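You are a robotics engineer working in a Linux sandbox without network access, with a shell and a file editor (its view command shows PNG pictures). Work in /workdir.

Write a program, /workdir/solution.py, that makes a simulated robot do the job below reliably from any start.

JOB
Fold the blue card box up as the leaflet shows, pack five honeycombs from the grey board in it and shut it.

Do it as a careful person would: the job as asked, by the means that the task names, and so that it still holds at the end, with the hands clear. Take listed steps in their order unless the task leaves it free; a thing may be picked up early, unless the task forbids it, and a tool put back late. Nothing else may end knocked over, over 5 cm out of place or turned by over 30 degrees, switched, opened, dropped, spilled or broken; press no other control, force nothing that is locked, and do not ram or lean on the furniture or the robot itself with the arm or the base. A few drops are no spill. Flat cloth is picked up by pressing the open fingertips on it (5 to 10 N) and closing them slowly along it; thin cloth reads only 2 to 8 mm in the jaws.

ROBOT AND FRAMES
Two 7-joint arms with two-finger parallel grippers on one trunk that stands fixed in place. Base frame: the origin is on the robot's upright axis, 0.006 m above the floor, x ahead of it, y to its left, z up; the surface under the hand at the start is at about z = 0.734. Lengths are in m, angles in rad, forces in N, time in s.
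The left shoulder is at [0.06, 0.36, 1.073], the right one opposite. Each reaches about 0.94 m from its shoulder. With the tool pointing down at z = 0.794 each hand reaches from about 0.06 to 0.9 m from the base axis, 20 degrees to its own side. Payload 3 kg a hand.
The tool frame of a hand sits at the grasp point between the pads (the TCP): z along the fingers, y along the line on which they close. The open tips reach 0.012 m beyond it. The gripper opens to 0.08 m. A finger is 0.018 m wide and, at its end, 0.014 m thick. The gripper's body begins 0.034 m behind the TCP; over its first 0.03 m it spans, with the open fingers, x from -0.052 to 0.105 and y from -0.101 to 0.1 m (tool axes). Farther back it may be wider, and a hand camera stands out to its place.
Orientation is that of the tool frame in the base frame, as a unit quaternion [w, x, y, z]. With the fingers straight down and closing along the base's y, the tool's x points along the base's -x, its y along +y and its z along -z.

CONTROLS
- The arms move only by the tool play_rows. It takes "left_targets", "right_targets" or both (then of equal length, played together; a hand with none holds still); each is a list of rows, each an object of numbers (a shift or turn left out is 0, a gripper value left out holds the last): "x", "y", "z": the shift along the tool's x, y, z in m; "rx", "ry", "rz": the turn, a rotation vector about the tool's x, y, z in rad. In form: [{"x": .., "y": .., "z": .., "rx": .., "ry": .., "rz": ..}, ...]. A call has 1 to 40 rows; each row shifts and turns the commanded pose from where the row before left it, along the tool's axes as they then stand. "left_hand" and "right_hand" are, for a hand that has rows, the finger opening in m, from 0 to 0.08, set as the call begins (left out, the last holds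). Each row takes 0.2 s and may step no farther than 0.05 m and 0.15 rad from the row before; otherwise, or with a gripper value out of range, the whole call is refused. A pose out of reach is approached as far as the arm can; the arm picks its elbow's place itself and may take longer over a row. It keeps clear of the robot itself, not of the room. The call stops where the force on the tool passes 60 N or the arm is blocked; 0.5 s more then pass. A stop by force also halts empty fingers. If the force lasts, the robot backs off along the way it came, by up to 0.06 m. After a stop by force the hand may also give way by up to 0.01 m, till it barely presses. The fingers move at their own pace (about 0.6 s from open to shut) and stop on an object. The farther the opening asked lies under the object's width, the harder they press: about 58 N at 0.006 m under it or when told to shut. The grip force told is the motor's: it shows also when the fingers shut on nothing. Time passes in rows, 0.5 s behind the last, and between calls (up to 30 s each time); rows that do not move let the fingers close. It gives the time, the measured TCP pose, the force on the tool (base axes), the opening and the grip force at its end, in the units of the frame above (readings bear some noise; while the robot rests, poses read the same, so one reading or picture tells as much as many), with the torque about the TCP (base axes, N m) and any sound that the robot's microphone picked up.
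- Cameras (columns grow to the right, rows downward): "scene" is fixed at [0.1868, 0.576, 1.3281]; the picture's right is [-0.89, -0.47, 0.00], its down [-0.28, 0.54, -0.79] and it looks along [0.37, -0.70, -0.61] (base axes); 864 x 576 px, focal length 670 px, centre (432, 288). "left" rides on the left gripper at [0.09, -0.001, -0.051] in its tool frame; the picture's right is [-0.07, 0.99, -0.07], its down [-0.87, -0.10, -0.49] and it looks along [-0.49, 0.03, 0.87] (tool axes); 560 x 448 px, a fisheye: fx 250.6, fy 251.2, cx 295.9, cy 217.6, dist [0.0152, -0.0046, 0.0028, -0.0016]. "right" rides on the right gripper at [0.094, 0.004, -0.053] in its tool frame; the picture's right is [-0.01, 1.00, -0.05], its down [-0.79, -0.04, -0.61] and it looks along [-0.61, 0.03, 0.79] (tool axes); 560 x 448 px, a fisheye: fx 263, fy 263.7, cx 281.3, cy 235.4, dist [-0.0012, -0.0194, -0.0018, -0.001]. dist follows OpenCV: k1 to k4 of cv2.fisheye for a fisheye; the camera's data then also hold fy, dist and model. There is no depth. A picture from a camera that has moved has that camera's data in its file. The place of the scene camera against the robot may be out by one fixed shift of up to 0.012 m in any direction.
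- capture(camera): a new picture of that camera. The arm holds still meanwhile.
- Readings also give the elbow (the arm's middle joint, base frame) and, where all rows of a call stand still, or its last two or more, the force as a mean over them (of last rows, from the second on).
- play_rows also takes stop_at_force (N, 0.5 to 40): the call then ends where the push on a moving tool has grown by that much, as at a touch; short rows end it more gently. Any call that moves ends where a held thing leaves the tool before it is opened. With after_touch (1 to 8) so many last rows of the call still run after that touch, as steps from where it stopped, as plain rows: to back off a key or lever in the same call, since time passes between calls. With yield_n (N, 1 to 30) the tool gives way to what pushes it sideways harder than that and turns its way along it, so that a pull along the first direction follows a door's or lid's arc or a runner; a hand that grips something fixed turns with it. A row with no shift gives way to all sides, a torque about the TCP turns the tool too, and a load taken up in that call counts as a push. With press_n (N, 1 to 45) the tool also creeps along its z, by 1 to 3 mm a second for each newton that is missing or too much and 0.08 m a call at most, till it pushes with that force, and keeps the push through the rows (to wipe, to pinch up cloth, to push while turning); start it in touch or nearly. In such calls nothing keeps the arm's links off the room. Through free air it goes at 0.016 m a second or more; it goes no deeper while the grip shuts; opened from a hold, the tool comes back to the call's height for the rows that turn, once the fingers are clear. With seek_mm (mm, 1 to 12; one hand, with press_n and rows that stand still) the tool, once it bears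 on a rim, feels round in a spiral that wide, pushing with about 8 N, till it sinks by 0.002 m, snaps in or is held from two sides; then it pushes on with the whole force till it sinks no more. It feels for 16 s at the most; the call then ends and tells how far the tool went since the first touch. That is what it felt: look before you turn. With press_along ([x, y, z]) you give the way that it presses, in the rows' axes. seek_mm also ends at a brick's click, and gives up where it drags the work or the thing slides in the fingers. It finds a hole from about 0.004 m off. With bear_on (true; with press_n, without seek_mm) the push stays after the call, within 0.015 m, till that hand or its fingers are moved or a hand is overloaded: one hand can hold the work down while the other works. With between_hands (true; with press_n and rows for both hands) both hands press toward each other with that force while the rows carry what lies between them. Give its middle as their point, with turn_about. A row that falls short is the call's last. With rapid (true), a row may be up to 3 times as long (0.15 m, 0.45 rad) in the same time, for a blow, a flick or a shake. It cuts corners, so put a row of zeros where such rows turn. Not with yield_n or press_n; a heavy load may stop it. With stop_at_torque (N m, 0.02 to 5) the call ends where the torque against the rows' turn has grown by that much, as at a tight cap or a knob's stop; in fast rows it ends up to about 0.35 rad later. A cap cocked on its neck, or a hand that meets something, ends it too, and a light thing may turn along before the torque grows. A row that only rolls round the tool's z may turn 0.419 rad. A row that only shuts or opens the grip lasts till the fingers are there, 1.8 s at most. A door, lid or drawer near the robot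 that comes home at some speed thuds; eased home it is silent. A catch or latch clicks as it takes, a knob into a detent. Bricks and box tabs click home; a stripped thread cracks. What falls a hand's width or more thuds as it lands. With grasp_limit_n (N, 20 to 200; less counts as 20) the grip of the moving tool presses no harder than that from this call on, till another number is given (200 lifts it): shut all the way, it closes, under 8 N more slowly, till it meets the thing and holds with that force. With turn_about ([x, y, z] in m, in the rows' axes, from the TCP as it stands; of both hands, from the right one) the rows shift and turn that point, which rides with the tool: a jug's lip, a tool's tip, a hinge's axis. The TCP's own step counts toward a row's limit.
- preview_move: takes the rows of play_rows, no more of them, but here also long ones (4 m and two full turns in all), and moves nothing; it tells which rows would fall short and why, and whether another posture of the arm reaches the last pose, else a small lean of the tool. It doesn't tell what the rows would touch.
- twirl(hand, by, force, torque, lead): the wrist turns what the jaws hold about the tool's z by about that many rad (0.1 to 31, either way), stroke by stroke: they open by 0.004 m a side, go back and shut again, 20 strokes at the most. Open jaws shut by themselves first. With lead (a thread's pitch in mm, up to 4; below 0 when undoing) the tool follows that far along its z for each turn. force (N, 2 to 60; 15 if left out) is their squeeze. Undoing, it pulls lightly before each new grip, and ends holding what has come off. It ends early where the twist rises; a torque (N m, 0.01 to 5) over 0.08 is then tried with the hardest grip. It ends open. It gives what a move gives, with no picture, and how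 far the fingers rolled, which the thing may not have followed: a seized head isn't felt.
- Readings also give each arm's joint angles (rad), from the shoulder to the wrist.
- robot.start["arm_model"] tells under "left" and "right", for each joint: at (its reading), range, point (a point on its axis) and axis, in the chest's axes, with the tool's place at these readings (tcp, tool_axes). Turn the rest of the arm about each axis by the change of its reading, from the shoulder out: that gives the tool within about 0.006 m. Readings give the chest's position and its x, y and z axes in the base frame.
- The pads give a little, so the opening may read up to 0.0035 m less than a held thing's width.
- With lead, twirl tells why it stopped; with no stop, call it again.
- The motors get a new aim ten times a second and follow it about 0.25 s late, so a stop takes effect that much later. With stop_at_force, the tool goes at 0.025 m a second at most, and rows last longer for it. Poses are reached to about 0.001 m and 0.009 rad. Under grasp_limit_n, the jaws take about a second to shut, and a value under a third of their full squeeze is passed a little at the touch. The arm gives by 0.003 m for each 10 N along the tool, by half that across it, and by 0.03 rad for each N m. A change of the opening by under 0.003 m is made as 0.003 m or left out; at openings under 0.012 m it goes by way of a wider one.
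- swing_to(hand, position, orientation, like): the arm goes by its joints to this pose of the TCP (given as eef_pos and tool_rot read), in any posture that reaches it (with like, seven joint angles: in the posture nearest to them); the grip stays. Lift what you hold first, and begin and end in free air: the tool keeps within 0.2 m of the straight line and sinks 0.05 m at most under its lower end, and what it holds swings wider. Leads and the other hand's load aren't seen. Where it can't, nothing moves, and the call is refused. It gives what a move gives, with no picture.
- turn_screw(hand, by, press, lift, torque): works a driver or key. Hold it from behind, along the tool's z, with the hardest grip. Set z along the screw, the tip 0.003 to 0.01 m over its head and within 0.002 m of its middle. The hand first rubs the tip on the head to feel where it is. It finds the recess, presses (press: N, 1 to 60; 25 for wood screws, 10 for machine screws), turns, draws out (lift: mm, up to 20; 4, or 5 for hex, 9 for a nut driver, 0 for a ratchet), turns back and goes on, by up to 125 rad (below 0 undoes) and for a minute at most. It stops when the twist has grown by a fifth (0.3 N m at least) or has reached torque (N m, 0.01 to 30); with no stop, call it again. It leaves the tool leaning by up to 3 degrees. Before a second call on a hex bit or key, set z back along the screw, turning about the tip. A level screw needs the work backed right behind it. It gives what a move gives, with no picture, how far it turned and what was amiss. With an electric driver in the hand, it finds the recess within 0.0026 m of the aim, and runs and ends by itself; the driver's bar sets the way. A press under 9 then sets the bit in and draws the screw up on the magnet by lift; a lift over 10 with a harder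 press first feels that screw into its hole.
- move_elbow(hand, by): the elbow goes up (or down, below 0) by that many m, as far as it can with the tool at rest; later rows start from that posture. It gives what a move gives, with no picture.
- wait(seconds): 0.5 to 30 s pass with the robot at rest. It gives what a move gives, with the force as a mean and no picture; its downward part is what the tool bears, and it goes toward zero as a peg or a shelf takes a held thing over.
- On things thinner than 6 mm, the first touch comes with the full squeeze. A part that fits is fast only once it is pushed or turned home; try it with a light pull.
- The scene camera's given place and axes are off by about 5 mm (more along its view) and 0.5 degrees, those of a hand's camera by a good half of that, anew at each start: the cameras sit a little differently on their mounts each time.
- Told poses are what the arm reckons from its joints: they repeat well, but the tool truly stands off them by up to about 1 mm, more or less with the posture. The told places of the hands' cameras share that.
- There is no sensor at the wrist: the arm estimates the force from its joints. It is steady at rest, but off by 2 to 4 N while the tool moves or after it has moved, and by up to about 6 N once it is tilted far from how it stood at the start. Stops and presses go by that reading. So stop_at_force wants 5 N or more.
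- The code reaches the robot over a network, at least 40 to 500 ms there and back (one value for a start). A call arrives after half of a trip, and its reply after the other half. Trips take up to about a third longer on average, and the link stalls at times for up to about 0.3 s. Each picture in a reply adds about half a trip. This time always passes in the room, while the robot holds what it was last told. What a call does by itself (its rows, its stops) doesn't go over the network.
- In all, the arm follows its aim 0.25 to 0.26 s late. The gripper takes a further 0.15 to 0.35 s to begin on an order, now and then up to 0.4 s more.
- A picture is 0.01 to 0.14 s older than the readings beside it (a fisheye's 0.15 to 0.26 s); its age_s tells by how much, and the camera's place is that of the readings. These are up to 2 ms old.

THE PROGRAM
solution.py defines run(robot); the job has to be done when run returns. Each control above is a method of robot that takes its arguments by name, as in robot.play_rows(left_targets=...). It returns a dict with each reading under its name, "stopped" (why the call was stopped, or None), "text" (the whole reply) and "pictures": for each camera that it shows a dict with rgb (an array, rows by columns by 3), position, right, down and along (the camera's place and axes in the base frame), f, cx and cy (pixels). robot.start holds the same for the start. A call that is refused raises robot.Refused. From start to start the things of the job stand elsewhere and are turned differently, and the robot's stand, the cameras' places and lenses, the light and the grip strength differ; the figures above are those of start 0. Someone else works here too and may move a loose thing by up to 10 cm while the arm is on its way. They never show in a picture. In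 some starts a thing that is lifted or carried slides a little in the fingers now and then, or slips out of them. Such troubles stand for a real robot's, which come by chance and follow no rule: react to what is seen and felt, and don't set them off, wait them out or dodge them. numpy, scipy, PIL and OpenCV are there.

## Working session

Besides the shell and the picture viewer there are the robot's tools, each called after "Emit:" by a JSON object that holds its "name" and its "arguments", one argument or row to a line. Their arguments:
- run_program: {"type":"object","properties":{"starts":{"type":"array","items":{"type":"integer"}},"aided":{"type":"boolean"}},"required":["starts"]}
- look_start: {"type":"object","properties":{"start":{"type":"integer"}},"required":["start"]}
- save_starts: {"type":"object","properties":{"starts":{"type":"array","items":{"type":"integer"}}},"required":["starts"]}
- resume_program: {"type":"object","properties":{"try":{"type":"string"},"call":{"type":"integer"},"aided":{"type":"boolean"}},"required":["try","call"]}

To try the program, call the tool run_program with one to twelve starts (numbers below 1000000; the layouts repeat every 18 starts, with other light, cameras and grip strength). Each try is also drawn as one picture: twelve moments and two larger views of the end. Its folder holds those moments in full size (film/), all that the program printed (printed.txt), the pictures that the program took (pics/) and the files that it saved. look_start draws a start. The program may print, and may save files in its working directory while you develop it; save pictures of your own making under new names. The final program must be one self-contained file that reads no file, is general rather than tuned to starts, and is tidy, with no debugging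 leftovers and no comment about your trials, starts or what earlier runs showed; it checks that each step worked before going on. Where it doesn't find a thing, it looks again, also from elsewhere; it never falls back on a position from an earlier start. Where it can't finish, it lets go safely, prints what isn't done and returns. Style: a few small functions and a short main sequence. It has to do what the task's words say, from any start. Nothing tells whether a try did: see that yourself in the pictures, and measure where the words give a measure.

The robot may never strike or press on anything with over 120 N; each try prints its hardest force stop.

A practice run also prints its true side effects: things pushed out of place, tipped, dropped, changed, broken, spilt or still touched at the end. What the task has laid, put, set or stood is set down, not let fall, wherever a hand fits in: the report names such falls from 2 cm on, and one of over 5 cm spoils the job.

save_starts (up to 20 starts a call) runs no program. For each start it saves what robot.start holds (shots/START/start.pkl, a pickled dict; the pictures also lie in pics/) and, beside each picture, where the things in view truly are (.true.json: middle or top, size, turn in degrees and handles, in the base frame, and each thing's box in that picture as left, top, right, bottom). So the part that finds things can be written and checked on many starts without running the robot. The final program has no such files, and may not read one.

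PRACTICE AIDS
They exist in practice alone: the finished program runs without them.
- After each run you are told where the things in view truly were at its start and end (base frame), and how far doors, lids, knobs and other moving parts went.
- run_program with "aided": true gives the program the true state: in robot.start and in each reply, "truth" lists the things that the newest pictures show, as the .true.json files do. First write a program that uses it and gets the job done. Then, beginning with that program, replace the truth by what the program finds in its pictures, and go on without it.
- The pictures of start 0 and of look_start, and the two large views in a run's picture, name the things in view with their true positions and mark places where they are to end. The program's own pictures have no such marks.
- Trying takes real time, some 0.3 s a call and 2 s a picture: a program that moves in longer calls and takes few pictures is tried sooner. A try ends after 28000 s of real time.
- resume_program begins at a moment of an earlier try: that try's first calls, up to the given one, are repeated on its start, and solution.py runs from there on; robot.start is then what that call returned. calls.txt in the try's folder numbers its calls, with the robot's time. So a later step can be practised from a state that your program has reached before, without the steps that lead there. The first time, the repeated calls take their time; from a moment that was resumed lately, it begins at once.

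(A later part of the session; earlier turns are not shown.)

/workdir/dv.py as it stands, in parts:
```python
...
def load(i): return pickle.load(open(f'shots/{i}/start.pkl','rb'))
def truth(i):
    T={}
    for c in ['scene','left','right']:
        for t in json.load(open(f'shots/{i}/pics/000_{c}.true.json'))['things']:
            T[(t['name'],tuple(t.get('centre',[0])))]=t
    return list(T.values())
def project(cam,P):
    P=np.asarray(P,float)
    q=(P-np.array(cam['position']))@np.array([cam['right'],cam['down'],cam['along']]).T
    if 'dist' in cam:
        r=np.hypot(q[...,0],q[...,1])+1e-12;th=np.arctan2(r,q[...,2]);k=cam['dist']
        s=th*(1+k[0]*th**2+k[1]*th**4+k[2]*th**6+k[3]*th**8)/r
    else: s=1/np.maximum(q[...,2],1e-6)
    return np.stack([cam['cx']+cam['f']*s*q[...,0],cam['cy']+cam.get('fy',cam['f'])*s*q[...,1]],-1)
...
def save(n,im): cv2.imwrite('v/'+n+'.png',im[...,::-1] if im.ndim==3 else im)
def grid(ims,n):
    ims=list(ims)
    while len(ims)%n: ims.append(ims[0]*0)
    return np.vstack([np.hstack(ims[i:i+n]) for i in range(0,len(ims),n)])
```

View /workdir/runs/002_start0/film.png

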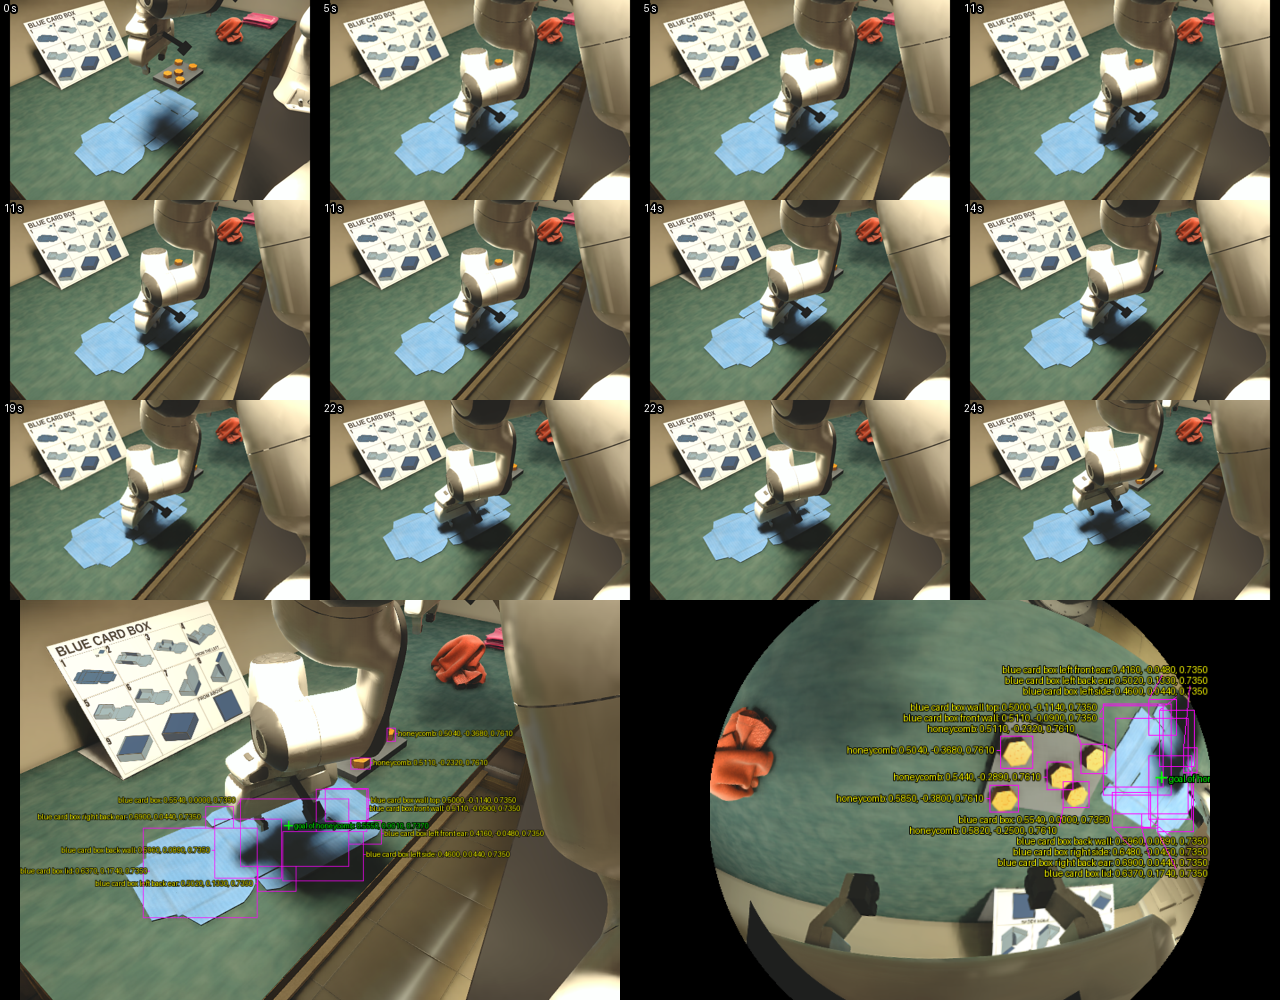

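```bash
cd /workdir; grep -A16 "^stopped" runs/002_start0/printed.txt | cut -c1-400 | head -14; python3 -c "
from dv import *
# mean picture of the blank in its own frame
acc=[]
for i in range(18):
    d=load(i);b=[t for t in truth(i) if t['name']=='blue card box'][0]
    a=np.radians(b['yaw']);c=b['centre']
    V,U=np.meshgrid(np.arange(-.19,.32,.0003),np.arange(-.14,.14,.0003))
    P=np.stack([c[0]+U*np.cos(a)-V*np.sin(a),c[1]+U*np.sin(a)+V*np.cos(a),U*0+c[2]+.001],-1)
    if i in (1,):
      for n in ['scene']:
        cam=d['pictures'][n];uv=project(cam,P).astype(np.float32)
        im=cv2.remap(cam['rgb'],uv[...,0],uv[...,1],cv2.INTER_CUBIC)
        for v in range(-180,320,20):
            cv2.putText(im,str(v),(int((v+190)/.3)-15,15),0,.45,(255,255,0),1)
            for u in range(-120,140,20): cv2.circle(im,(int((v+190)/.3),int((u+140)/.3)),1,(255,0,0),-1)
        for u in range(-120,140,20): cv2.putText(im,str(u),(0,int((u+140)/.3)),0,.45,(255,255,0),1)
        acc.append(im)
save('a',np.vstack(acc))
"

```

```text
stopped in row 13 (left hand): the force on the tool changed by as much as was asked; the commanded pose now lies on the row's line, as far along as the tool got stopped in row 13 (left hand): the force on the tool changed by as much as was asked; the commanded pose now lies on the row's line, as far along as the tool got 3.7735538482666016
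[0.4827, 0.0464, 0.7484] [-0.4, 0.9, 2.7] None 5.627424716949463
[0.4827, 0.0464, 0.7484] [-1.3, 1.7, 5.3] None 7.22022557258606
[0.4828, 0.0463, 0.7484] [-1.8, 2.2, 7.7] None 8.777806282043457
t: 10.6
left_eef_pos: [0.4831, 0.0461, 0.7484]
left_tool_rot: [0.002, 0.0, 1.0, 0.0]
left_ft_force: [-2.5, 2.6, 9.9]
left_mean force: [-2.5, 2.61, 9.73]
left_still pressing with: 10
left_wrist_torque: [0.1, -0.02, 0.18]
left_width: 0.0
left_gripper_force: 44.0
left_joint angles: [0.564, 0.572, 0.059, 2.251, -0.108, 0.319, 0.717]
```

View /workdir/v/a.png

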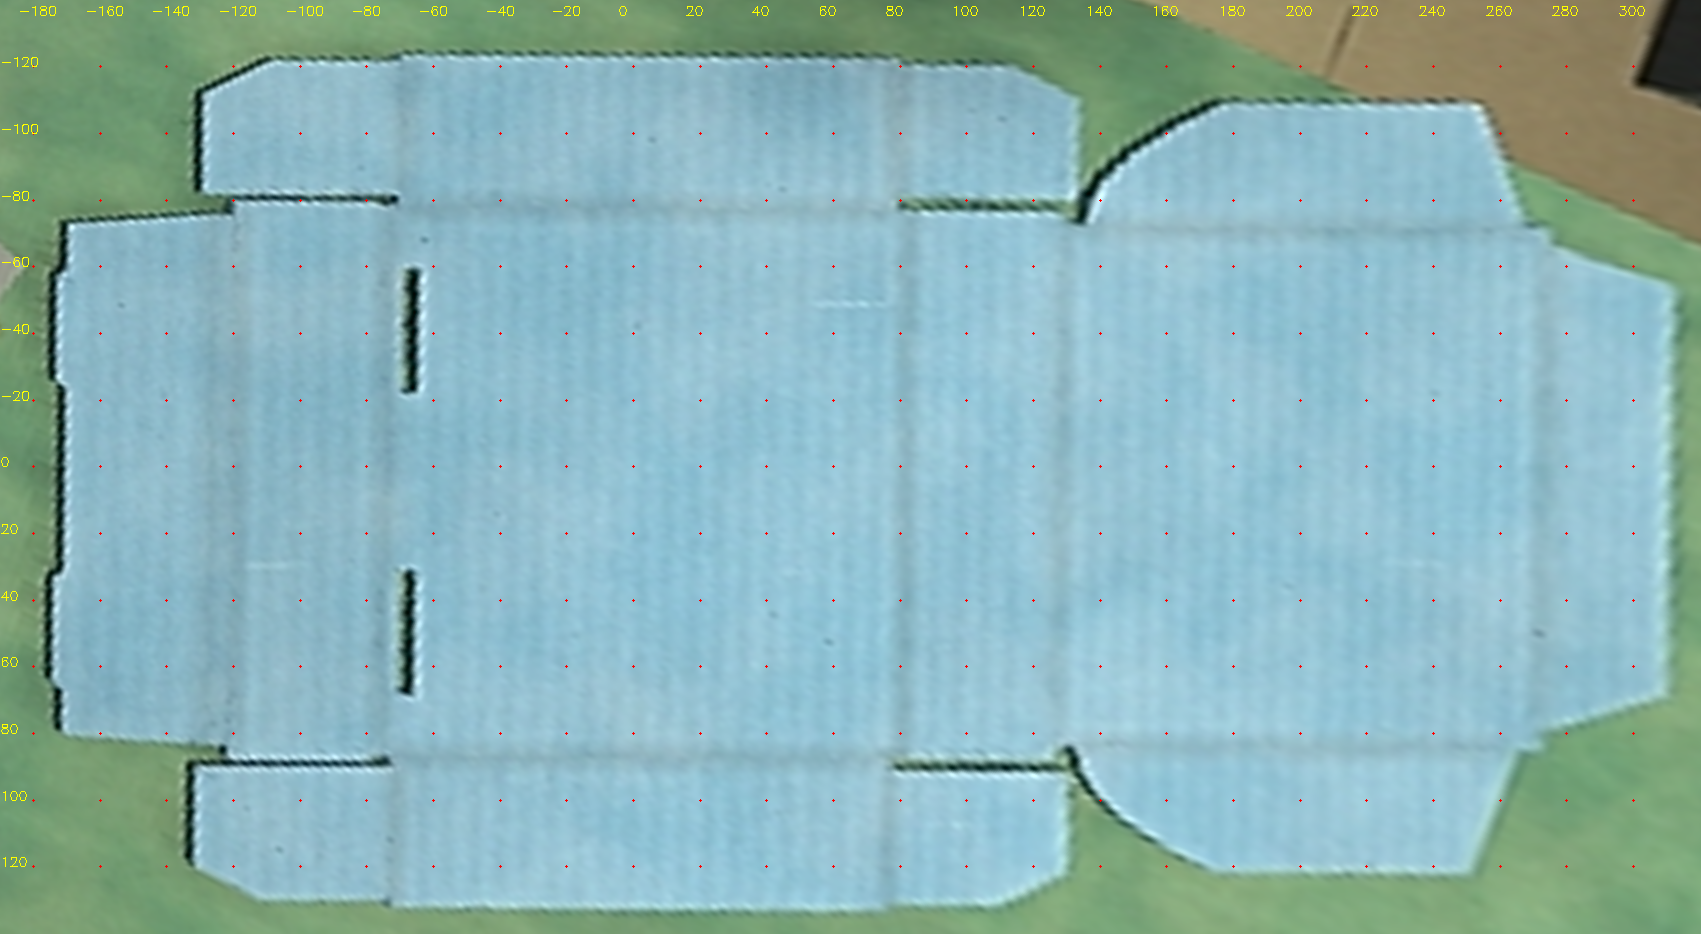

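```bash
cd /workdir; cat > lib.py <<'E'
import numpy as np, cv2, pickle
from scipy.spatial.transform import Rotation as Rot
np.set_printoptions(precision=1,suppress=True,linewidth=200)
HANDS=('left','right')
def pose(p,R=np.eye(3)):
    T=np.eye(4);T[:3,:3]=R;T[:3,3]=p;return T
def turn(axis,deg): return Rot.from_rotvec(np.radians(deg)*np.asarray(axis,float)).as_matrix()
def heading(deg): return np.array([np.cos(np.radians(deg)),np.sin(np.radians(deg)),0])
Z=np.array([0,0,1.])
def att(cam,lean=0,to=None):
    x=heading(cam);R=np.column_stack([x,np.cross(-Z,x),-Z])
    return turn(np.cross(Z,heading(cam if to is None else to)),lean)@R
def at(p,R,point=(0,0,12)):
    return pose(np.asarray(p,float)-R@np.asarray(point,float),R)
def blend(A,B,s):
    r=Rot.from_matrix(A[:3,:3].T@B[:3,:3]).as_rotvec()
    return pose(A[:3,3]*(1-s)+B[:3,3]*s,A[:3,:3]@Rot.from_rotvec(r*s).as_matrix())
def gap(A,B):
    return np.linalg.norm(A[:3,3]-B[:3,3]),Rot.from_matrix(A[:3,:3].T@B[:3,:3]).magnitude()
SH={'left side':'LS','right side':'RS','back wall':'BW','front wall':'FW','wall top':'WT','inner wall':'IW','lid':'LID','lid flap':'FLAP','left lid wing':'LW','right lid wing':'RW','left back ear':'LBE','right back ear':'RBE','left front ear':'LFE','right front ear':'RFE'}
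class Bot:
    """all in mm; poses are given in frame self.F"""
    def __init__(s,robot):
        s.robot=robot;s.r=dict(robot.start);s.F=np.eye(4);s.aim={h:s.meas(h) for h in HANDS};s.shots=[]
    def meas(s,h):
        return pose(np.array(s.r[h+'_eef_pos'])*1000,Rot.from_quat(s.r[h+'_tool_rot'],scalar_first=True).as_matrix())
    def now(s,h): return np.linalg.inv(s.F)@s.meas(h)
    def cmd(s,h): return np.linalg.inv(s.F)@s.aim[h]
    def force(s,h): return s.F[:3,:3].T@np.array(s.r[h+'_ft_force'])
    def sync(s,*hs):
        for h in hs or HANDS: s.aim[h]=s.meas(h)
    def go(s,paths,step=40,width={},ang=.14,**kw):
        paths={h:[s.aim[h]]+[s.F@T for T in np.reshape(p,(-1,4,4))] for h,p in paths.items()}
        n=max(map(len,paths.values()))
        for p in paths.values(): p+= [p[-1]]*(n-len(p))
        fine={h:[p[0]] for h,p in paths.items()}
        for i in range(n-1):
            k=max(int(np.ceil(max(d/step,a/ang,1e-3))) for d,a in (gap(p[i],p[i+1]) for p in paths.values()))
            for h,p in paths.items(): fine[h]+=[blend(p[i],p[i+1],(j+1)/k) for j in range(k)]
        N=len(next(iter(fine.values())))-1
        for i in range(0,N,40):
            a=dict(kw)
            for h,p in fine.items():
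                rows=[]
                for A,B in zip(p[i:i+40],p[i+1:i+41]):
                    D=np.linalg.inv(A)@B
                    rows.append(dict(zip(('x','y','z','rx','ry','rz'),map(float,np.r_[D[:3,3]/1000,Rot.from_matrix(D[:3,:3]).as_rotvec()]))))
                a[h+'_targets']=rows;s.aim[h]=B
                if h in width:a[h+'_hand']=width[h]/1000
            s.r=s.robot.play_rows(**a)
            ex={k:v for k,v in s.r.items() if not any(w in k for w in('eef','tool_rot','ft_force','torque','width','gripper_force','joint','elbow','chest','text','truth','pictures','stopped','mean force','still press')) and k!='t'}
            if ex: print('  extra',ex)
            if s.r['stopped']:
                if 'as much as was asked' not in s.r['stopped']: print('  STOP',s.r['stopped'])
                s.sync(*paths);return False
        return True
    def shift(s,h,d,**kw): return s.go({h:pose(d)@s.cmd(h)},**kw)
    def touch(s,h,depth=30,f=6):
        s.shift(h,[0,0,-depth],step=3,stop_at_force=f)
    def snap(s,*cams):
        for c in cams or ['scene']:
            r=s.robot.capture(camera=c);s.shots.append(r['pictures'][c]);s.truth=r.get('truth')
        return r['pictures'][c]
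    def true_box(s):
        T={t['name'][14:]:t for t in s.truth if t['name'].startswith('blue')}
        b=T[''];c=np.array(b['centre'])*1000;yaw=b['yaw']
        return pose(c-[0,0,1.5],turn(Z,yaw)),{SH[k]:t['now'] for k,t in T.items() if 'now' in t},b['tilt']
    def tell(s,tag,*cams):
        s.snap(*cams);B,A,tilt=s.true_box();D=np.linalg.inv(s.F)@B
        print(len(s.shots)-1,tag,'box',D[:3,3],round(np.degrees(np.arctan2(D[1,0],D[0,0]))),tilt,' '.join(f'{k}={A[k]:.0f}' for k in SH.values() if abs(A.get(k,0))>.5),'| F',s.force('left'),s.force('right'))
    def frame(s,z=None):
        s.snap();s.shots.pop();s.F=s.true_box()[0]
        if z is not None:s.F[2,3]=z
    def done(s): pickle.dump((s.shots,s.F),open('shots.pkl','wb'))
E
cat > show.py <<'E'
import sys,glob,os
from dv import *
run=sorted(glob.glob('runs/*'),key=os.path.getmtime)[-1]
S,F=pickle.load(open(run+'/shots.pkl','rb'))
idx=[int(a) for a in sys.argv[1:]] or range(len(S))
L=[];n=2 if len(idx)<=4 else 3 if len(idx)<=9 else 4
W=1320//n;H=W*4//5
for i in idx:
    c=S[i];im=c['rgb']
    if 'dist' not in c:
        p=F[:3,3]/1000+F[:3,1]*.03+[0,0,.05];u,v=project(c,p);r=c['f']*.21/np.linalg.norm(p-c['position']);k=W/2/r
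        im=cv2.warpAffine(im,np.array([[k,0,W/2-k*u],[0,k,H/2-k*v]]),(W,H),flags=cv2.INTER_CUBIC)
    else: im=cv2.resize(im,(W,H),interpolation=cv2.INTER_CUBIC)
    im=(255*(im/255.)**.7).astype(np.uint8)
    cv2.putText(im,str(i),(5,20),0,.7,(255,0,255),2);L.append(im)
save('a',grid(L,n));print(run)
E
cat > solution.py <<'E'
import sys;sys.path.insert(0,'/workdir')
from lib import *
def run(robot):
    b=Bot(robot);b.frame()
    RL,RR=att(180,10),att(0,10)
    b.go({'left':at([-150,0,100],RL),'right':at([45,0,100],RR)},width={'left':0,'right':0});b.sync()
    b.go({'left':at([-136,0,15],RL,(-9,0,12)),'right':at([45,0,15],RR)});b.sync()
    b.touch('right');print(b.now('right')[:3,3],b.force('right'));b.shift('right',[0,0,-5])
    b.touch('left');print(b.now('left')[:3,3],b.force('left'))
    z=b.now('left')[2,3]
    b.tell('down','scene','right')
    T=at([-128,0,0],RL,(-9,0,12));T[2,3]=z+.3
    b.go({'left':T},step=3)
    for i in range(6):
        b.shift('left',[1,0,0]);print((b.now('left')@[-9,0,12,1])[:3],b.force('left'),b.force('right'))
    b.tell('pushed')
    def arc(a,r=42): return at([-81.5-r*np.cos(np.radians(a)),0,1.5+r*np.sin(np.radians(a))],RL,(-9,0,12))
    b.go({'left':[arc(a) for a in (5,10,15,20)]},step=3);b.tell('20','right')
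    b.go({'left':[arc(a) for a in (25,30,35,40)]},step=3);b.tell('40','right')
    b.done()
E
```

```text
(no output)
```

Emit:
{"name": "run_program", "arguments": {
  "starts": [17],
  "aided": true
}}

```text
start 17: the program ran to its end; ended at 19 s after 20 calls; force stops 0; side effects: cake box is still touched; picture: runs/003_start17/film.png
truly, at the start (base frame, m): blue card box middle [0.546, 0.086, 0.743], turned -101.0 degrees; honeycomb middle [0.446, -0.258, 0.768], turned -116.0 degrees; blue card box inside top [0.547, 0.085, 0.744], turned -101.0 degrees; honeycomb middle [0.572, -0.174, 0.768], turned 22.0 degrees; honeycomb middle [0.502, -0.131, 0.768], turned 139.0 degrees; honeycomb middle [0.412, -0.213, 0.768], turned -94.0 degrees; honeycomb middle [0.495, -0.211, 0.768], turned -136.0 degrees; blue card box left back ear middle [0.662, 0.17, 0.743], turned to 0.0 degrees (shut 90.0, open 0.0); blue card box left side middle [0.565, 0.188, 0.743], turned to 0.0 degrees (shut 90.0, open 0.0); blue card box back wall middle [0.643, 0.067, 0.743], turned to -0.0 degrees (shut 90.0, open 0.0); blue card box left lid wing middle [0.756, 0.142, 0.743], turned to 0.0 degrees (shut 90.0, open 0.0); blue card box left front ear middle [0.465, 0.207, 0.743], turned to -0.0 degrees (shut 90.0, open 0.0); blue card box lid middle [0.736, 0.05, 0.743], turned to 0.0 degrees (shut 90.0, open 0.0); blue card box front wall middle [0.448, 0.104, 0.743], turned to -0.0 degrees (shut 90.0, open 0.0); blue card box right back ear middle [0.623, -0.035, 0.743], turned to 0.0 degrees (shut 90.0, open 0.0); blue card box right side middle [0.526, -0.017, 0.743], turned to 0.0 degrees (shut 90.0, open 0.0)
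truly, at the end (base frame, m): blue card box middle [0.546, 0.085, 0.743], turned -101.0 degrees; honeycomb middle [0.446, -0.258, 0.768], turned -116.0 degrees; blue card box inside top [0.547, 0.085, 0.744], turned -101.0 degrees; honeycomb middle [0.572, -0.174, 0.768], turned 22.0 degrees; honeycomb middle [0.502, -0.131, 0.768], turned 139.0 degrees; honeycomb middle [0.412, -0.213, 0.768], turned -94.0 degrees; honeycomb middle [0.495, -0.211, 0.768], turned -136.0 degrees; blue card box left side middle [0.565, 0.188, 0.743], turned to 0.0 degrees (shut 90.0, open 0.0); blue card box right side middle [0.526, -0.017, 0.743], turned to 0.0 degrees (shut 90.0, open 0.0); blue card box left back ear middle [0.662, 0.169, 0.743], turned to 0.0 degrees (shut 90.0, open 0.0); blue card box back wall middle [0.643, 0.067, 0.743], turned to 0.0 degrees (shut 90.0, open 0.0); blue card box front wall middle [0.448, 0.104, 0.743], turned to 0.0 degrees (shut 90.0, open 0.0); blue card box left front ear middle [0.465, 0.206, 0.743], turned to 0.0 degrees (shut 90.0, open 0.0); blue card box right back ear middle [0.623, -0.035, 0.743], turned to 0.0 degrees (shut 90.0, open 0.0); blue card box right front ear middle [0.426, 0.002, 0.743], turned to 0.0 degrees (shut 90.0, open 0.0); blue card box wall top middle [0.423, 0.108, 0.743], turned to -0.0 degrees (shut 90.0, open 0.0)
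truly, parts that move: blue card box left back ear turns from 90 (shut) to 0 (open) degrees: 0 at the start, 0 to 0 on the way, 0 at the end; blue card box left side turns from 90 (shut) to 0 (open) degrees: 0 at the start, 0 to 0 on the way, 0 at the end; blue card box back wall turns from 90 (shut) to 0 (open) degrees: -0 at the start, -0 to -0 on the way, 0 at the end; blue card box left lid wing turns from 90 (shut) to 0 (open) degrees: 0 at the start, 0 to 0 on the way, 0 at the end; blue card box left front ear turns from 90 (shut) to 0 (open) degrees: -0 at the start, -0 to -0 on the way, 0 at the end; blue card box lid turns from 90 (shut) to 0 (open) degrees: 0 at the start, 0 to 0 on the way, 0 at the end; blue card box front wall turns from 90 (shut) to 0 (open) degrees: -0 at the start, -0 to -0 on the way, 0 at the end; blue card box right back ear turns from 90 (shut) to 0 (open) degrees: 0 at the start, 0 to 0 on the way, 0 at the end
[47.4  0.8 16.3] [-0.3  0.4  0.9]
[-147.3    0.5   13.4] [-1.4  1.5 -1. ]
1 down box [0. 0. 0.] 0 0  | F [-1.4  1.5 -1. ] [ 0.8 -0.6  1.6]
[-126.9   -0.8    3.1] [-1.7  1.3 -1.6] [-0.3 -0.1  0.5]
[-125.9    0.2    3.3] [-1.9  0.9 -1. ] [-0.1 -0.1  0.7]
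[-124.4    0.1    3.3] [-2.   1.1 -0.7] [-0.3 -0.3  0.6]
[-123.9   -0.9    3.2] [-2.5  1.2 -1.1] [-0.2 -0.2  0.4]
[-122.7    0.1    3.5] [-1.4  1.5 -0.7] [ 0.2 -0.4  0.8]
[-122.3    0.     3.4] [-4.5  0.8  1.3] [ 0.1 -0.3  1. ]
2 pushed box [1.  0.2 0. ] 0 0  | F [-4.5  0.8  1.3] [ 0.1 -0.3  1. ]
3 20 box [1.  0.2 0. ] 0 0  | F [-0.4  1.7 -0.8] [ 0.  -0.2  0.9]
4 40 box [1.  0.2 0. ] 0 0  | F [-0.8  1.2 -0.4] [ 0.2 -0.4  1.2]
```

```bash
cd /workdir; python3 show.py 0 1 2 3
```

```text
runs/003_start17
```

View /workdir/v/a.png

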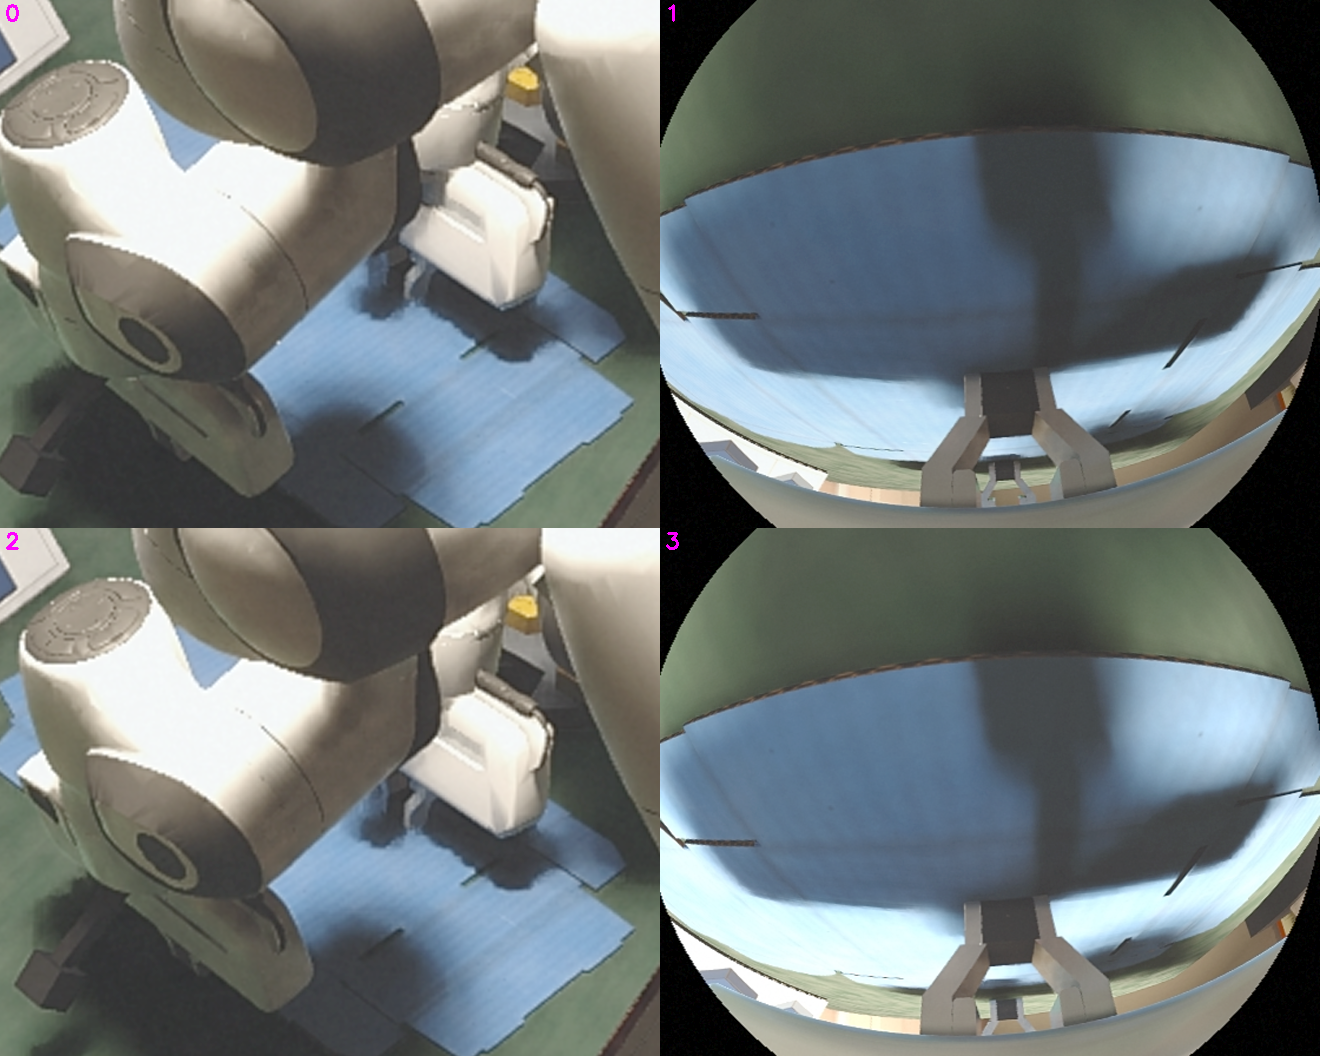

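```bash
cd /workdir; cat >> lib.py <<'E'
    def hold(s,h,n=15):
        d=s.aim[h][:3,:3].T@-Z
        s.go({h:[s.cmd(h)]*4},press_n=n,bear_on=True,press_along=list(map(float,d)));s.sync(h)
E
cat > solution.py <<'E'
import sys;sys.path.insert(0,'/workdir')
from lib import *
def run(robot):
    b=Bot(robot);b.frame()
    RL,RR=att(180,0),att(0,15);P=(-9,0,12)
    b.go({'left':at([-150,0,100],RL),'right':at([55,0,100],RR)},width={'left':0,'right':0})
    b.go({'left':at([-136,0,15],RL,P),'right':at([55,0,15],RR)})
    for h in HANDS: print(b.now(h)[:3,3]-b.cmd(h)[:3,3],gap(b.now(h),b.cmd(h)))
    b.touch('right');print(b.now('right')[:3,3],b.force('right'));b.hold('right')
    b.touch('left');print(b.now('left')[:3,3],b.force('left'))
    b.F[2,3]+=b.now('left')[2,3]-12
    b.go({'left':at([-128,0,.3],RL,P)},step=3)
    for i in range(5):
        b.shift('left',[1,0,0]);print((b.now('left')@[-9,0,12,1])[:3],b.force('left'),b.force('right'))
    def arc(a,r=42): return at([-81.5-r*np.cos(np.radians(a))-1.5*np.sin(np.radians(a)),0,min(r*np.sin(np.radians(a))-1,30)],RL,P)
    for a in (20,40,60,90):
        b.go({'left':[arc(x) for x in np.arange(a-15,a+1,5)]},step=3);b.tell(a);print((b.now('left')@[-9,0,12,1])[:3],(b.cmd('left')@[-9,0,12,1])[:3])
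    b.go({'left':at([-135,0,30],RL,P)},step=6);b.tell('free')
    for u in (-75,-68,-60):
        b.go({'left':at([u,0,28],RL,P)},step=6);b.tell(u)
        b.go({'left':at([-135,0,28],RL,P)},step=6);b.tell('free')
    robot.wait(seconds=10);b.tell('later')
    b.done()
E
```

```text
(no output)
```

Emit:
{"name": "run_program", "arguments": {
  "starts": [17],
  "aided": true
}}

```text
start 17: the program ran to its end; ended at 55 s after 36 calls; force stops 0; side effects: cake box is still touched; picture: runs/004_start17/film.png
truly, at the start (base frame, m): blue card box middle [0.546, 0.086, 0.743], turned -101.0 degrees; honeycomb middle [0.446, -0.258, 0.768], turned -116.0 degrees; blue card box inside top [0.547, 0.085, 0.744], turned -101.0 degrees; honeycomb middle [0.572, -0.174, 0.768], turned 22.0 degrees; honeycomb middle [0.502, -0.131, 0.768], turned 139.0 degrees; honeycomb middle [0.412, -0.213, 0.768], turned -94.0 degrees; honeycomb middle [0.495, -0.211, 0.768], turned -136.0 degrees; blue card box left back ear middle [0.662, 0.17, 0.743], turned to 0.0 degrees (shut 90.0, open 0.0); blue card box left side middle [0.565, 0.188, 0.743], turned to 0.0 degrees (shut 90.0, open 0.0); blue card box back wall middle [0.643, 0.067, 0.743], turned to -0.0 degrees (shut 90.0, open 0.0); blue card box left lid wing middle [0.756, 0.142, 0.743], turned to 0.0 degrees (shut 90.0, open 0.0); blue card box left front ear middle [0.465, 0.207, 0.743], turned to -0.0 degrees (shut 90.0, open 0.0); blue card box lid middle [0.736, 0.05, 0.743], turned to 0.0 degrees (shut 90.0, open 0.0); blue card box front wall middle [0.448, 0.104, 0.743], turned to -0.0 degrees (shut 90.0, open 0.0); blue card box right back ear middle [0.623, -0.035, 0.743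], turned to 0.0 degrees (shut 90.0, open 0.0); blue card box right side middle [0.526, -0.017, 0.743], turned to 0.0 degrees (shut 90.0, open 0.0)
truly, at the end (base frame, m): blue card box middle [0.546, 0.086, 0.743], turned -100.0 degrees; honeycomb middle [0.446, -0.258, 0.768], turned -116.0 degrees; blue card box inside top [0.548, 0.086, 0.744], turned -100.0 degrees; honeycomb middle [0.572, -0.174, 0.768], turned 22.0 degrees; honeycomb middle [0.502, -0.131, 0.768], turned 139.0 degrees; honeycomb middle [0.412, -0.213, 0.768], turned -94.0 degrees; honeycomb middle [0.495, -0.211, 0.768], turned -136.0 degrees; blue card box right side middle [0.527, -0.016, 0.743], turned to 0.0 degrees (shut 90.0, open 0.0); blue card box left side middle [0.565, 0.189, 0.743], turned to 0.8 degrees (shut 90.0, open 0.0); blue card box right back ear middle [0.625, -0.034, 0.743], turned to 0.0 degrees (shut 90.0, open 0.0); blue card box left back ear middle [0.662, 0.171, 0.743], turned to 0.0 degrees (shut 90.0, open 0.0); blue card box right front ear middle [0.427, 0.002, 0.743], turned to -0.0 degrees (shut 90.0, open 0.0); blue card box front wall middle [0.449, 0.104, 0.743], turned to 0.0 degrees (shut 90.0, open 0.0); blue card box back wall middle [0.644, 0.068, 0.743], turned to 0.0 degrees (shut 90.0, open 0.0); blue card box left front ear middle [0.465, 0.207, 0.743], turned to 0.0 degrees (shut 90.0, open 0.0); blue card box wall top middle [0.423, 0.109, 0.743], turned to -0.0 degrees (shut 90.0, open 0.0)
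truly, parts that move: blue card box left back ear turns from 90 (shut) to 0 (open) degrees: 0 at the start, 0 to 0 on the way, 0 at the end; blue card box left side turns from 90 (shut) to 0 (open) degrees: 0 at the start, 0 to 0.8 on the way, 0.8 at the end; blue card box back wall turns from 90 (shut) to 0 (open) degrees: -0 at the start, -0 to -0 on the way, 0 at the end; blue card box left lid wing turns from 90 (shut) to 0 (open) degrees: 0 at the start, 0 to 0 on the way, 0 at the end; blue card box left front ear turns from 90 (shut) to 0 (open) degrees: -0 at the start, -0 to -0 on the way, 0 at the end; blue card box lid turns from 90 (shut) to 0 (open) degrees: 0 at the start, 0 to 0 on the way, 0 at the end; blue card box front wall turns from 90 (shut) to 0 (open) degrees: -0 at the start, -0 to -0 on the way, 0 at the end; blue card box right back ear turns from 90 (shut) to 0 (open) degrees: 0 at the start, 0 to 0 on the way, 0 at the end
[-0.1 -0.4 -0.7] (np.float64(0.8073584267112539), 0.0005981585077880763)
[ 0.   0.1 -0.3] (np.float64(0.3100736899162373), 0.003819880185395634)
[58.5 -0.  16.8] [0.6 0.3 0.7]
[-144.9   -0.9   12.2] [-1.3  1.5  0.1]
[-127.4    0.4   -0. ] [-1.5  1.1  0.5] [ 4.2 -3.7 15.5]
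[-126.     0.3    0.3] [-1.6  1.2  0. ] [ 3.9 -3.8 15.5]
[-125.8    0.7    0.5] [-3.3  0.7  0.1] [ 4.1 -3.6 15.6]
[-125.7    0.7    0.5] [-5.9  0.8  1.5] [ 4.2 -3.6 15.5]
[-125.7    0.8    0.5] [-8.9  0.6  1.7] [ 4.1 -3.5 15.6]
0 20 box [ 0.   0.  -0.2] 0 0 LS=1 | F [-0.3  1.4  0.6] [ 3.6 -3.1 14.9]
[-121.8    0.6   12.9] [-121.5   -0.    13.4]
1 40 box [ 0.   0.  -0.2] 0 0 LS=1 | F [-0.5  1.   0. ] [ 3.5 -3.1 15.2]
[-114.8    0.1   25.4] [-114.6   -0.    26. ]
2 60 box [ 0.   0.  -0.2] 0 0 LS=1 | F [-0.5  2.2  1. ] [ 3.4 -3.  15.3]
[-104.6    0.3   29.4] [-103.8   -0.    30. ]
3 90 box [ 0.   0.  -0.2] 0 0 LS=1 | F [-0.2  1.9  0.9] [ 3.6 -3.1 15.7]
[-83.5   0.2  29.9] [-83.  -0.  30.]
4 free box [ 0.   0.  -0.2] 0 0 LS=1 | F [-0.3  1.5  0.4] [ 3.4 -2.7 15.3]
5 -75 box [ 0.   0.  -0.2] 0 0 LS=1 | F [-0.9  3.  -0.8] [ 2.9 -2.7 14.9]
6 free box [ 0.   0.  -0.2] 0 0 LS=1 | F [ 0.3  2.1 -1. ] [ 3.5 -2.6 15.8]
7 -68 box [ 0.   0.  -0.2] 0 0 LS=1 | F [-1.1  1.1 -0.4] [ 2.7 -2.7 15.4]
8 free box [ 0.   0.  -0.2] 0 0 LS=1 | F [ 0.9  1.8 -0.8] [ 2.9 -2.4 15.4]
9 -60 box [ 0.   0.  -0.2] 1 0 LS=1 | F [-0.5  0.7 -2.4] [ 2.5 -2.3 15.3]
10 free box [ 0.   0.  -0.2] 1 0 LS=1 | F [ 0.1  1.6 -1. ] [ 2.3 -1.9 14.7]
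11 later box [ 0.   0.  -0.2] 1 0 LS=1 | F [ 0.1  1.6 -1. ] [ 2.3 -1.9 14.7]
```

```bash
cd /workdir; sed -n 8,16p runs/004_start17/calls.txt; cat > solution.py <<'E'
import sys;sys.path.insert(0,'/workdir')
from lib import *
def run(robot):
    b=Bot(robot);b.frame()
    RL,RR=att(180,0),att(0,15);P=(-9,0,12)
    b.F[2,3]+=b.now('left')[2,3]-12
    b.hold('right',25)
    def arc(a,r=42): return at([-81.5-r*np.cos(np.radians(a)),0,r*np.sin(np.radians(a))],RL,P)
    for r in (41,38):
        b.go({'left':[at([-135,0,10],RL,P),at([-131,0,0],RL,P),arc(0,r)]},step=3)
        for a in (0,2,4,7,10,15,20,30):
            b.go({'left':arc(a,r)},step=1.5);b.truth=b.r['truth'];old=b.true_box()[1]['LS'];b.snap('right');print(a,old,b.true_box()[1]['LS'],(b.now('left')@[-9,0,12,1])[:3],b.force('left'))
    b.done()
E
```

```text
8 11.6 s play_rows
9 12.3 s play_rows
10 13.1 s play_rows
11 13.8 s play_rows
12 14.6 s play_rows
13 16.5 s play_rows
14 16.6 s capture
15 18.8 s play_rows
16 18.9 s capture
```

Emit:
{"name": "resume_program", "arguments": {
  "try": "004_start17",
  "call": 6,
  "aided": true
}}

```text
start 17: the program ran to its end; ended at 35 s after 36 calls; force stops 0; side effects: cake box is still touched; picture: runs/005_start17/film.png
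truly, at the start (base frame, m): blue card box middle [0.546, 0.086, 0.743], turned -101.0 degrees; honeycomb middle [0.446, -0.258, 0.768], turned -116.0 degrees; blue card box inside top [0.547, 0.085, 0.744], turned -101.0 degrees; honeycomb middle [0.572, -0.174, 0.768], turned 22.0 degrees; honeycomb middle [0.502, -0.131, 0.768], turned 139.0 degrees; honeycomb middle [0.412, -0.213, 0.768], turned -94.0 degrees; honeycomb middle [0.495, -0.211, 0.768], turned -136.0 degrees; blue card box left back ear middle [0.662, 0.17, 0.743], turned to 0.0 degrees (shut 90.0, open 0.0); blue card box left side middle [0.565, 0.188, 0.743], turned to 0.0 degrees (shut 90.0, open 0.0); blue card box back wall middle [0.643, 0.067, 0.743], turned to -0.0 degrees (shut 90.0, open 0.0); blue card box left lid wing middle [0.756, 0.142, 0.743], turned to 0.0 degrees (shut 90.0, open 0.0); blue card box left front ear middle [0.465, 0.207, 0.743], turned to -0.0 degrees (shut 90.0, open 0.0); blue card box lid middle [0.736, 0.05, 0.743], turned to 0.0 degrees (shut 90.0, open 0.0); blue card box front wall middle [0.448, 0.104, 0.743], turned to -0.0 degrees (shut 90.0, open 0.0); blue card box right back ear middle [0.623, -0.035, 0.743], turned to 0.0 degrees (shut 90.0, open 0.0); blue card box right side middle [0.526, -0.017, 0.743], turned to 0.0 degrees (shut 90.0, open 0.0)
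truly, at the end (base frame, m): blue card box middle [0.546, 0.086, 0.743], turned -100.0 degrees; honeycomb middle [0.446, -0.258, 0.768], turned -116.0 degrees; blue card box inside top [0.548, 0.086, 0.744], turned -100.0 degrees; honeycomb middle [0.572, -0.174, 0.768], turned 22.0 degrees; honeycomb middle [0.502, -0.131, 0.768], turned 139.0 degrees; honeycomb middle [0.412, -0.213, 0.768], turned -94.0 degrees; honeycomb middle [0.495, -0.211, 0.768], turned -136.0 degrees; blue card box left side middle [0.565, 0.188, 0.743], turned to 0.8 degrees (shut 90.0, open 0.0); blue card box right side middle [0.527, -0.016, 0.743], turned to 0.0 degrees (shut 90.0, open 0.0); blue card box left back ear middle [0.662, 0.17, 0.743], turned to 0.0 degrees (shut 90.0, open 0.0); blue card box left front ear middle [0.465, 0.207, 0.743], turned to -0.0 degrees (shut 90.0, open 0.0); blue card box right back ear middle [0.625, -0.034, 0.743], turned to 0.0 degrees (shut 90.0, open 0.0); blue card box right front ear middle [0.427, 0.002, 0.743], turned to -0.0 degrees (shut 90.0, open 0.0); blue card box front wall middle [0.449, 0.104, 0.743], turned to 0.0 degrees (shut 90.0, open 0.0); blue card box back wall middle [0.644, 0.068, 0.743], turned to 0.0 degrees (shut 90.0, open 0.0); blue card box wall top middle [0.423, 0.109, 0.743], turned to -0.0 degrees (shut 90.0, open 0.0)
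truly, parts that move: blue card box left back ear turns from 90 (shut) to 0 (open) degrees: 0 at the start, 0 to 0 on the way, 0 at the end; blue card box left side turns from 90 (shut) to 0 (open) degrees: 0 at the start, 0 to 5.2 on the way, 0.8 at the end; blue card box back wall turns from 90 (shut) to 0 (open) degrees: -0 at the start, -0 to -0 on the way, 0 at the end; blue card box left lid wing turns from 90 (shut) to 0 (open) degrees: 0 at the start, 0 to 0 on the way, 0 at the end; blue card box left front ear turns from 90 (shut) to 0 (open) degrees: -0 at the start, -0 to -0 on the way, -0 at the end; blue card box lid turns from 90 (shut) to 0 (open) degrees: 0 at the start, 0 to 0 on the way, 0 at the end; blue card box front wall turns from 90 (shut) to 0 (open) degrees: -0 at the start, -0 to -0 on the way, 0 at the end; blue card box right back ear turns from 90 (shut) to 0 (open) degrees: 0 at the start, 0 to 0 on the way, 0 at the end
0 0.1 0.1 [-125.8    0.7    0.1] [-8.5  2.4 -1.2]
2 1.4 1.4 [-125.9    0.6    1. ] [-8.2  2.6 -1.6]
4 2.6 2.6 [-125.6    0.6    1.9] [-8.2  2.8 -2.3]
7 4.4 4.4 [-125.7    0.5    3.8] [-7.5  2.6 -2.5]
10 0.8 0.8 [-121.6    0.7    6.6] [-1.6  0.5 -1. ]
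15 0.8 0.8 [-120.9    0.4   10.8] [-1.7  1.4 -1.3]
20 0.8 0.8 [-119.7    0.4   13.5] [-1.7  1.6 -1.1]
30 0.8 0.8 [-117.8    0.4   20.5] [-1.7  1.7 -1.3]
0 0.3 0.3 [-125.9    0.9   -0.2] [-14.3   1.4   1.4]
2 1.5 1.5 [-125.9    1.1    0.8] [-14.1   2.3  -0.7]
4 2.5 2.5 [-125.8    0.9    1.4] [-14.2   2.5  -0.9]
7 5.2 5.2 [-125.8    1.     3.5] [-14.1   2.3  -1.2]
10 0.8 0.8 [-118.5    0.8    6.5] [-0.4  0.2 -1.1]
15 0.8 0.8 [-119.2    0.7   10.2] [-0.9  0.8 -1.8]
20 0.8 0.8 [-117.7    0.4   12.9] [-1.2  0.1 -1.7]
30 0.8 0.8 [-114.7    0.5   18.7] [-0.8  0.5 -1.4]
```

```bash
cd /workdir; cat >> lib.py <<'E'
    def A(s):
        s.truth=s.r['truth'];return s.true_box()[1]
    def frame(s,z=None):
        s.A();s.F=s.true_box()[0]
        if z is not None:s.F[2,3]=z
    def tell(s,tag,*cams):
        if cams:s.snap(*cams)
        A=s.A();B,A,tilt=s.true_box();D=np.linalg.inv(s.F)@B
        print(len(s.shots)-1 if cams else '',tag,'box',D[:3,3],round(np.degrees(np.arctan2(D[1,0],D[0,0]))),tilt,' '.join(f'{k}={A[k]:.0f}' for k in SH.values() if abs(A.get(k,0))>.5),'| F',s.force('left'),s.force('right'))
E
cat > solution.py <<'E'
import sys;sys.path.insert(0,'/workdir')
from lib import *
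def run(robot):
    b=Bot(robot);b.frame()
    b.F[2,3]+=b.now('left')[2,3]-12
    b.hold('right',25)
    for name,cam,P,w,leans in (('back',180,(-9,0,12),0,(-10,4)),('outer',270,(0,-14,12),0,(-10,0)),('pad',270,(0,40,12),80,(3,))):
      for lean in leans:
        R=att(cam,lean,180)
        b.go({'left':[at([-135,0,25],R,P),at([-135,0,25],R,P),at([-135,0,5],R,P)]},width={'left':w})
        b.touch('left');p=(b.now('left')@np.r_[P,1])[:3];z=p[2];out=[]
        def arc(a,r=41): return at([-81.5-r*np.cos(np.radians(a)),0,z+r*np.sin(np.radians(a))],R,P)
        b.go({'left':arc(0)},step=2);u=(b.now('left')@np.r_[P,1])[0];f=b.force('left')
        for a in (3,6,8,10,12,14,17):
            b.go({'left':arc(a,-81.5-u-3.5)},step=1.5);out.append(b.A()['LS'])
        print(name,lean,round(z,1),round(u,1),f,out,b.force('left'))
        b.go({'left':at([-140,0,25],R,P)},step=10);print(b.A()['LS'])
    b.done()
E
```

```text
(no output)
```

Emit:
{"name": "resume_program", "arguments": {
  "try": "004_start17",
  "call": 6,
  "aided": true
}}

```text
start 17: the program ran to its end; ended at 72 s after 56 calls; force stops 0; side effects: cake box is still touched; picture: runs/006_start17/film.png
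truly, at the start (base frame, m): blue card box middle [0.546, 0.086, 0.743], turned -101.0 degrees; honeycomb middle [0.446, -0.258, 0.768], turned -116.0 degrees; blue card box inside top [0.547, 0.085, 0.744], turned -101.0 degrees; honeycomb middle [0.572, -0.174, 0.768], turned 22.0 degrees; honeycomb middle [0.502, -0.131, 0.768], turned 139.0 degrees; honeycomb middle [0.412, -0.213, 0.768], turned -94.0 degrees; honeycomb middle [0.495, -0.211, 0.768], turned -136.0 degrees; blue card box left back ear middle [0.662, 0.17, 0.743], turned to 0.0 degrees (shut 90.0, open 0.0); blue card box left side middle [0.565, 0.188, 0.743], turned to 0.0 degrees (shut 90.0, open 0.0); blue card box back wall middle [0.643, 0.067, 0.743], turned to -0.0 degrees (shut 90.0, open 0.0); blue card box left lid wing middle [0.756, 0.142, 0.743], turned to 0.0 degrees (shut 90.0, open 0.0); blue card box left front ear middle [0.465, 0.207, 0.743], turned to -0.0 degrees (shut 90.0, open 0.0); blue card box lid middle [0.736, 0.05, 0.743], turned to 0.0 degrees (shut 90.0, open 0.0); blue card box front wall middle [0.448, 0.104, 0.743], turned to -0.0 degrees (shut 90.0, open 0.0); blue card box right back ear middle [0.623, -0.035, 0.743], turned to 0.0 degrees (shut 90.0, open 0.0); blue card box right side middle [0.526, -0.017, 0.743], turned to 0.0 degrees (shut 90.0, open 0.0)
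truly, at the end (base frame, m): blue card box middle [0.547, 0.086, 0.743], turned -100.0 degrees; blue card box inside top [0.549, 0.086, 0.744], turned -100.0 degrees; honeycomb middle [0.572, -0.174, 0.768], turned 22.0 degrees; honeycomb middle [0.502, -0.131, 0.768], turned 139.0 degrees; blue card box left side middle [0.566, 0.189, 0.743], turned to 0.1 degrees (shut 90.0, open 0.0); blue card box right side middle [0.529, -0.016, 0.743], turned to 1.0 degrees (shut 90.0, open 0.0); blue card box left back ear middle [0.663, 0.171, 0.743], turned to 0.2 degrees (shut 90.0, open 0.0); blue card box left front ear middle [0.466, 0.207, 0.743], turned to 0.4 degrees (shut 90.0, open 0.0); blue card box right back ear middle [0.626, -0.034, 0.743], turned to 0.0 degrees (shut 90.0, open 0.0); blue card box right front ear middle [0.428, 0.002, 0.743], turned to 0.0 degrees (shut 90.0, open 0.0); blue card box front wall middle [0.45, 0.104, 0.743], turned to 0.0 degrees (shut 90.0, open 0.0); blue card box back wall middle [0.645, 0.068, 0.743], turned to 0.4 degrees (shut 90.0, open 0.0); blue card box wall top middle [0.424, 0.109, 0.743], turned to -0.0 degrees (shut 90.0, open 0.0); blue card box inner wall middle [0.399, 0.113, 0.743], turned to -0.0 degrees (shut 90.0, open 0.0); blue card box left lid wing middle [0.757, 0.144, 0.743], turned to -0.0 degrees (shut 90.0, open 0.0); blue card box right lid wing middle [0.723, -0.042, 0.743], turned to 0.0 degrees (shut 90.0, open 0.0)
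truly, parts that move: blue card box left back ear turns from 90 (shut) to 0 (open) degrees: 0 at the start, 0 to 0.2 on the way, 0.2 at the end; blue card box left side turns from 90 (shut) to 0 (open) degrees: 0 at the start, 0 to 12.2 on the way, 0.1 at the end; blue card box back wall turns from 90 (shut) to 0 (open) degrees: -0 at the start, -0 to 0.4 on the way, 0.4 at the end; blue card box left lid wing turns from 90 (shut) to 0 (open) degrees: 0 at the start, 0 to 0 on the way, -0 at the end; blue card box left front ear turns from 90 (shut) to 0 (open) degrees: -0 at the start, -0 to 0.6 on the way, 0.4 at the end; blue card box lid turns from 90 (shut) to 0 (open) degrees: 0 at the start, -0.4 to 0 on the way, -0.4 at the end; blue card box front wall turns from 90 (shut) to 0 (open) degrees: -0 at the start, -0 to -0 on the way, 0 at the end; blue card box right back ear turns from 90 (shut) to 0 (open) degrees: 0 at the start, 0 to 0 on the way, 0 at the end
back -10 -0.2 -126.2 [-9.3  0.1  2.3] [1.7, 3.7, 5.7, 7.6, 9.3, 10.4, 11.6] [-10.2   3.6  -2.4]
0.1
back 4 1.4 -126.0 [-7.7 -2.2  1.6] [1.2, 1.0, 1.0, 1.0, 1.0, 1.0, 1.0] [-0.6  1.  -0.6]
1.0
outer -10 -0.4 -125.9 [-8.4  0.7  1.2] [2.4, 4.9, 6.5, 8.0, 9.7, 10.8, 11.7] [-10.4   2.3  -3.4]
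0.1
outer 0 -0.2 -126.0 [-7.9  1.7  0.4] [1.6, 3.8, 5.9, 8.2, 8.6, 10.0, 10.4] [-8.7  2.3 -3.6]
0.0
pad 3 0.7 -126.5 [-8.9 -1.   1.4] [1.6, 4.2, 6.2, 8.1, 9.9, 11.6, 12.2] [-9.8  1.3 -2.2]
0.1
```

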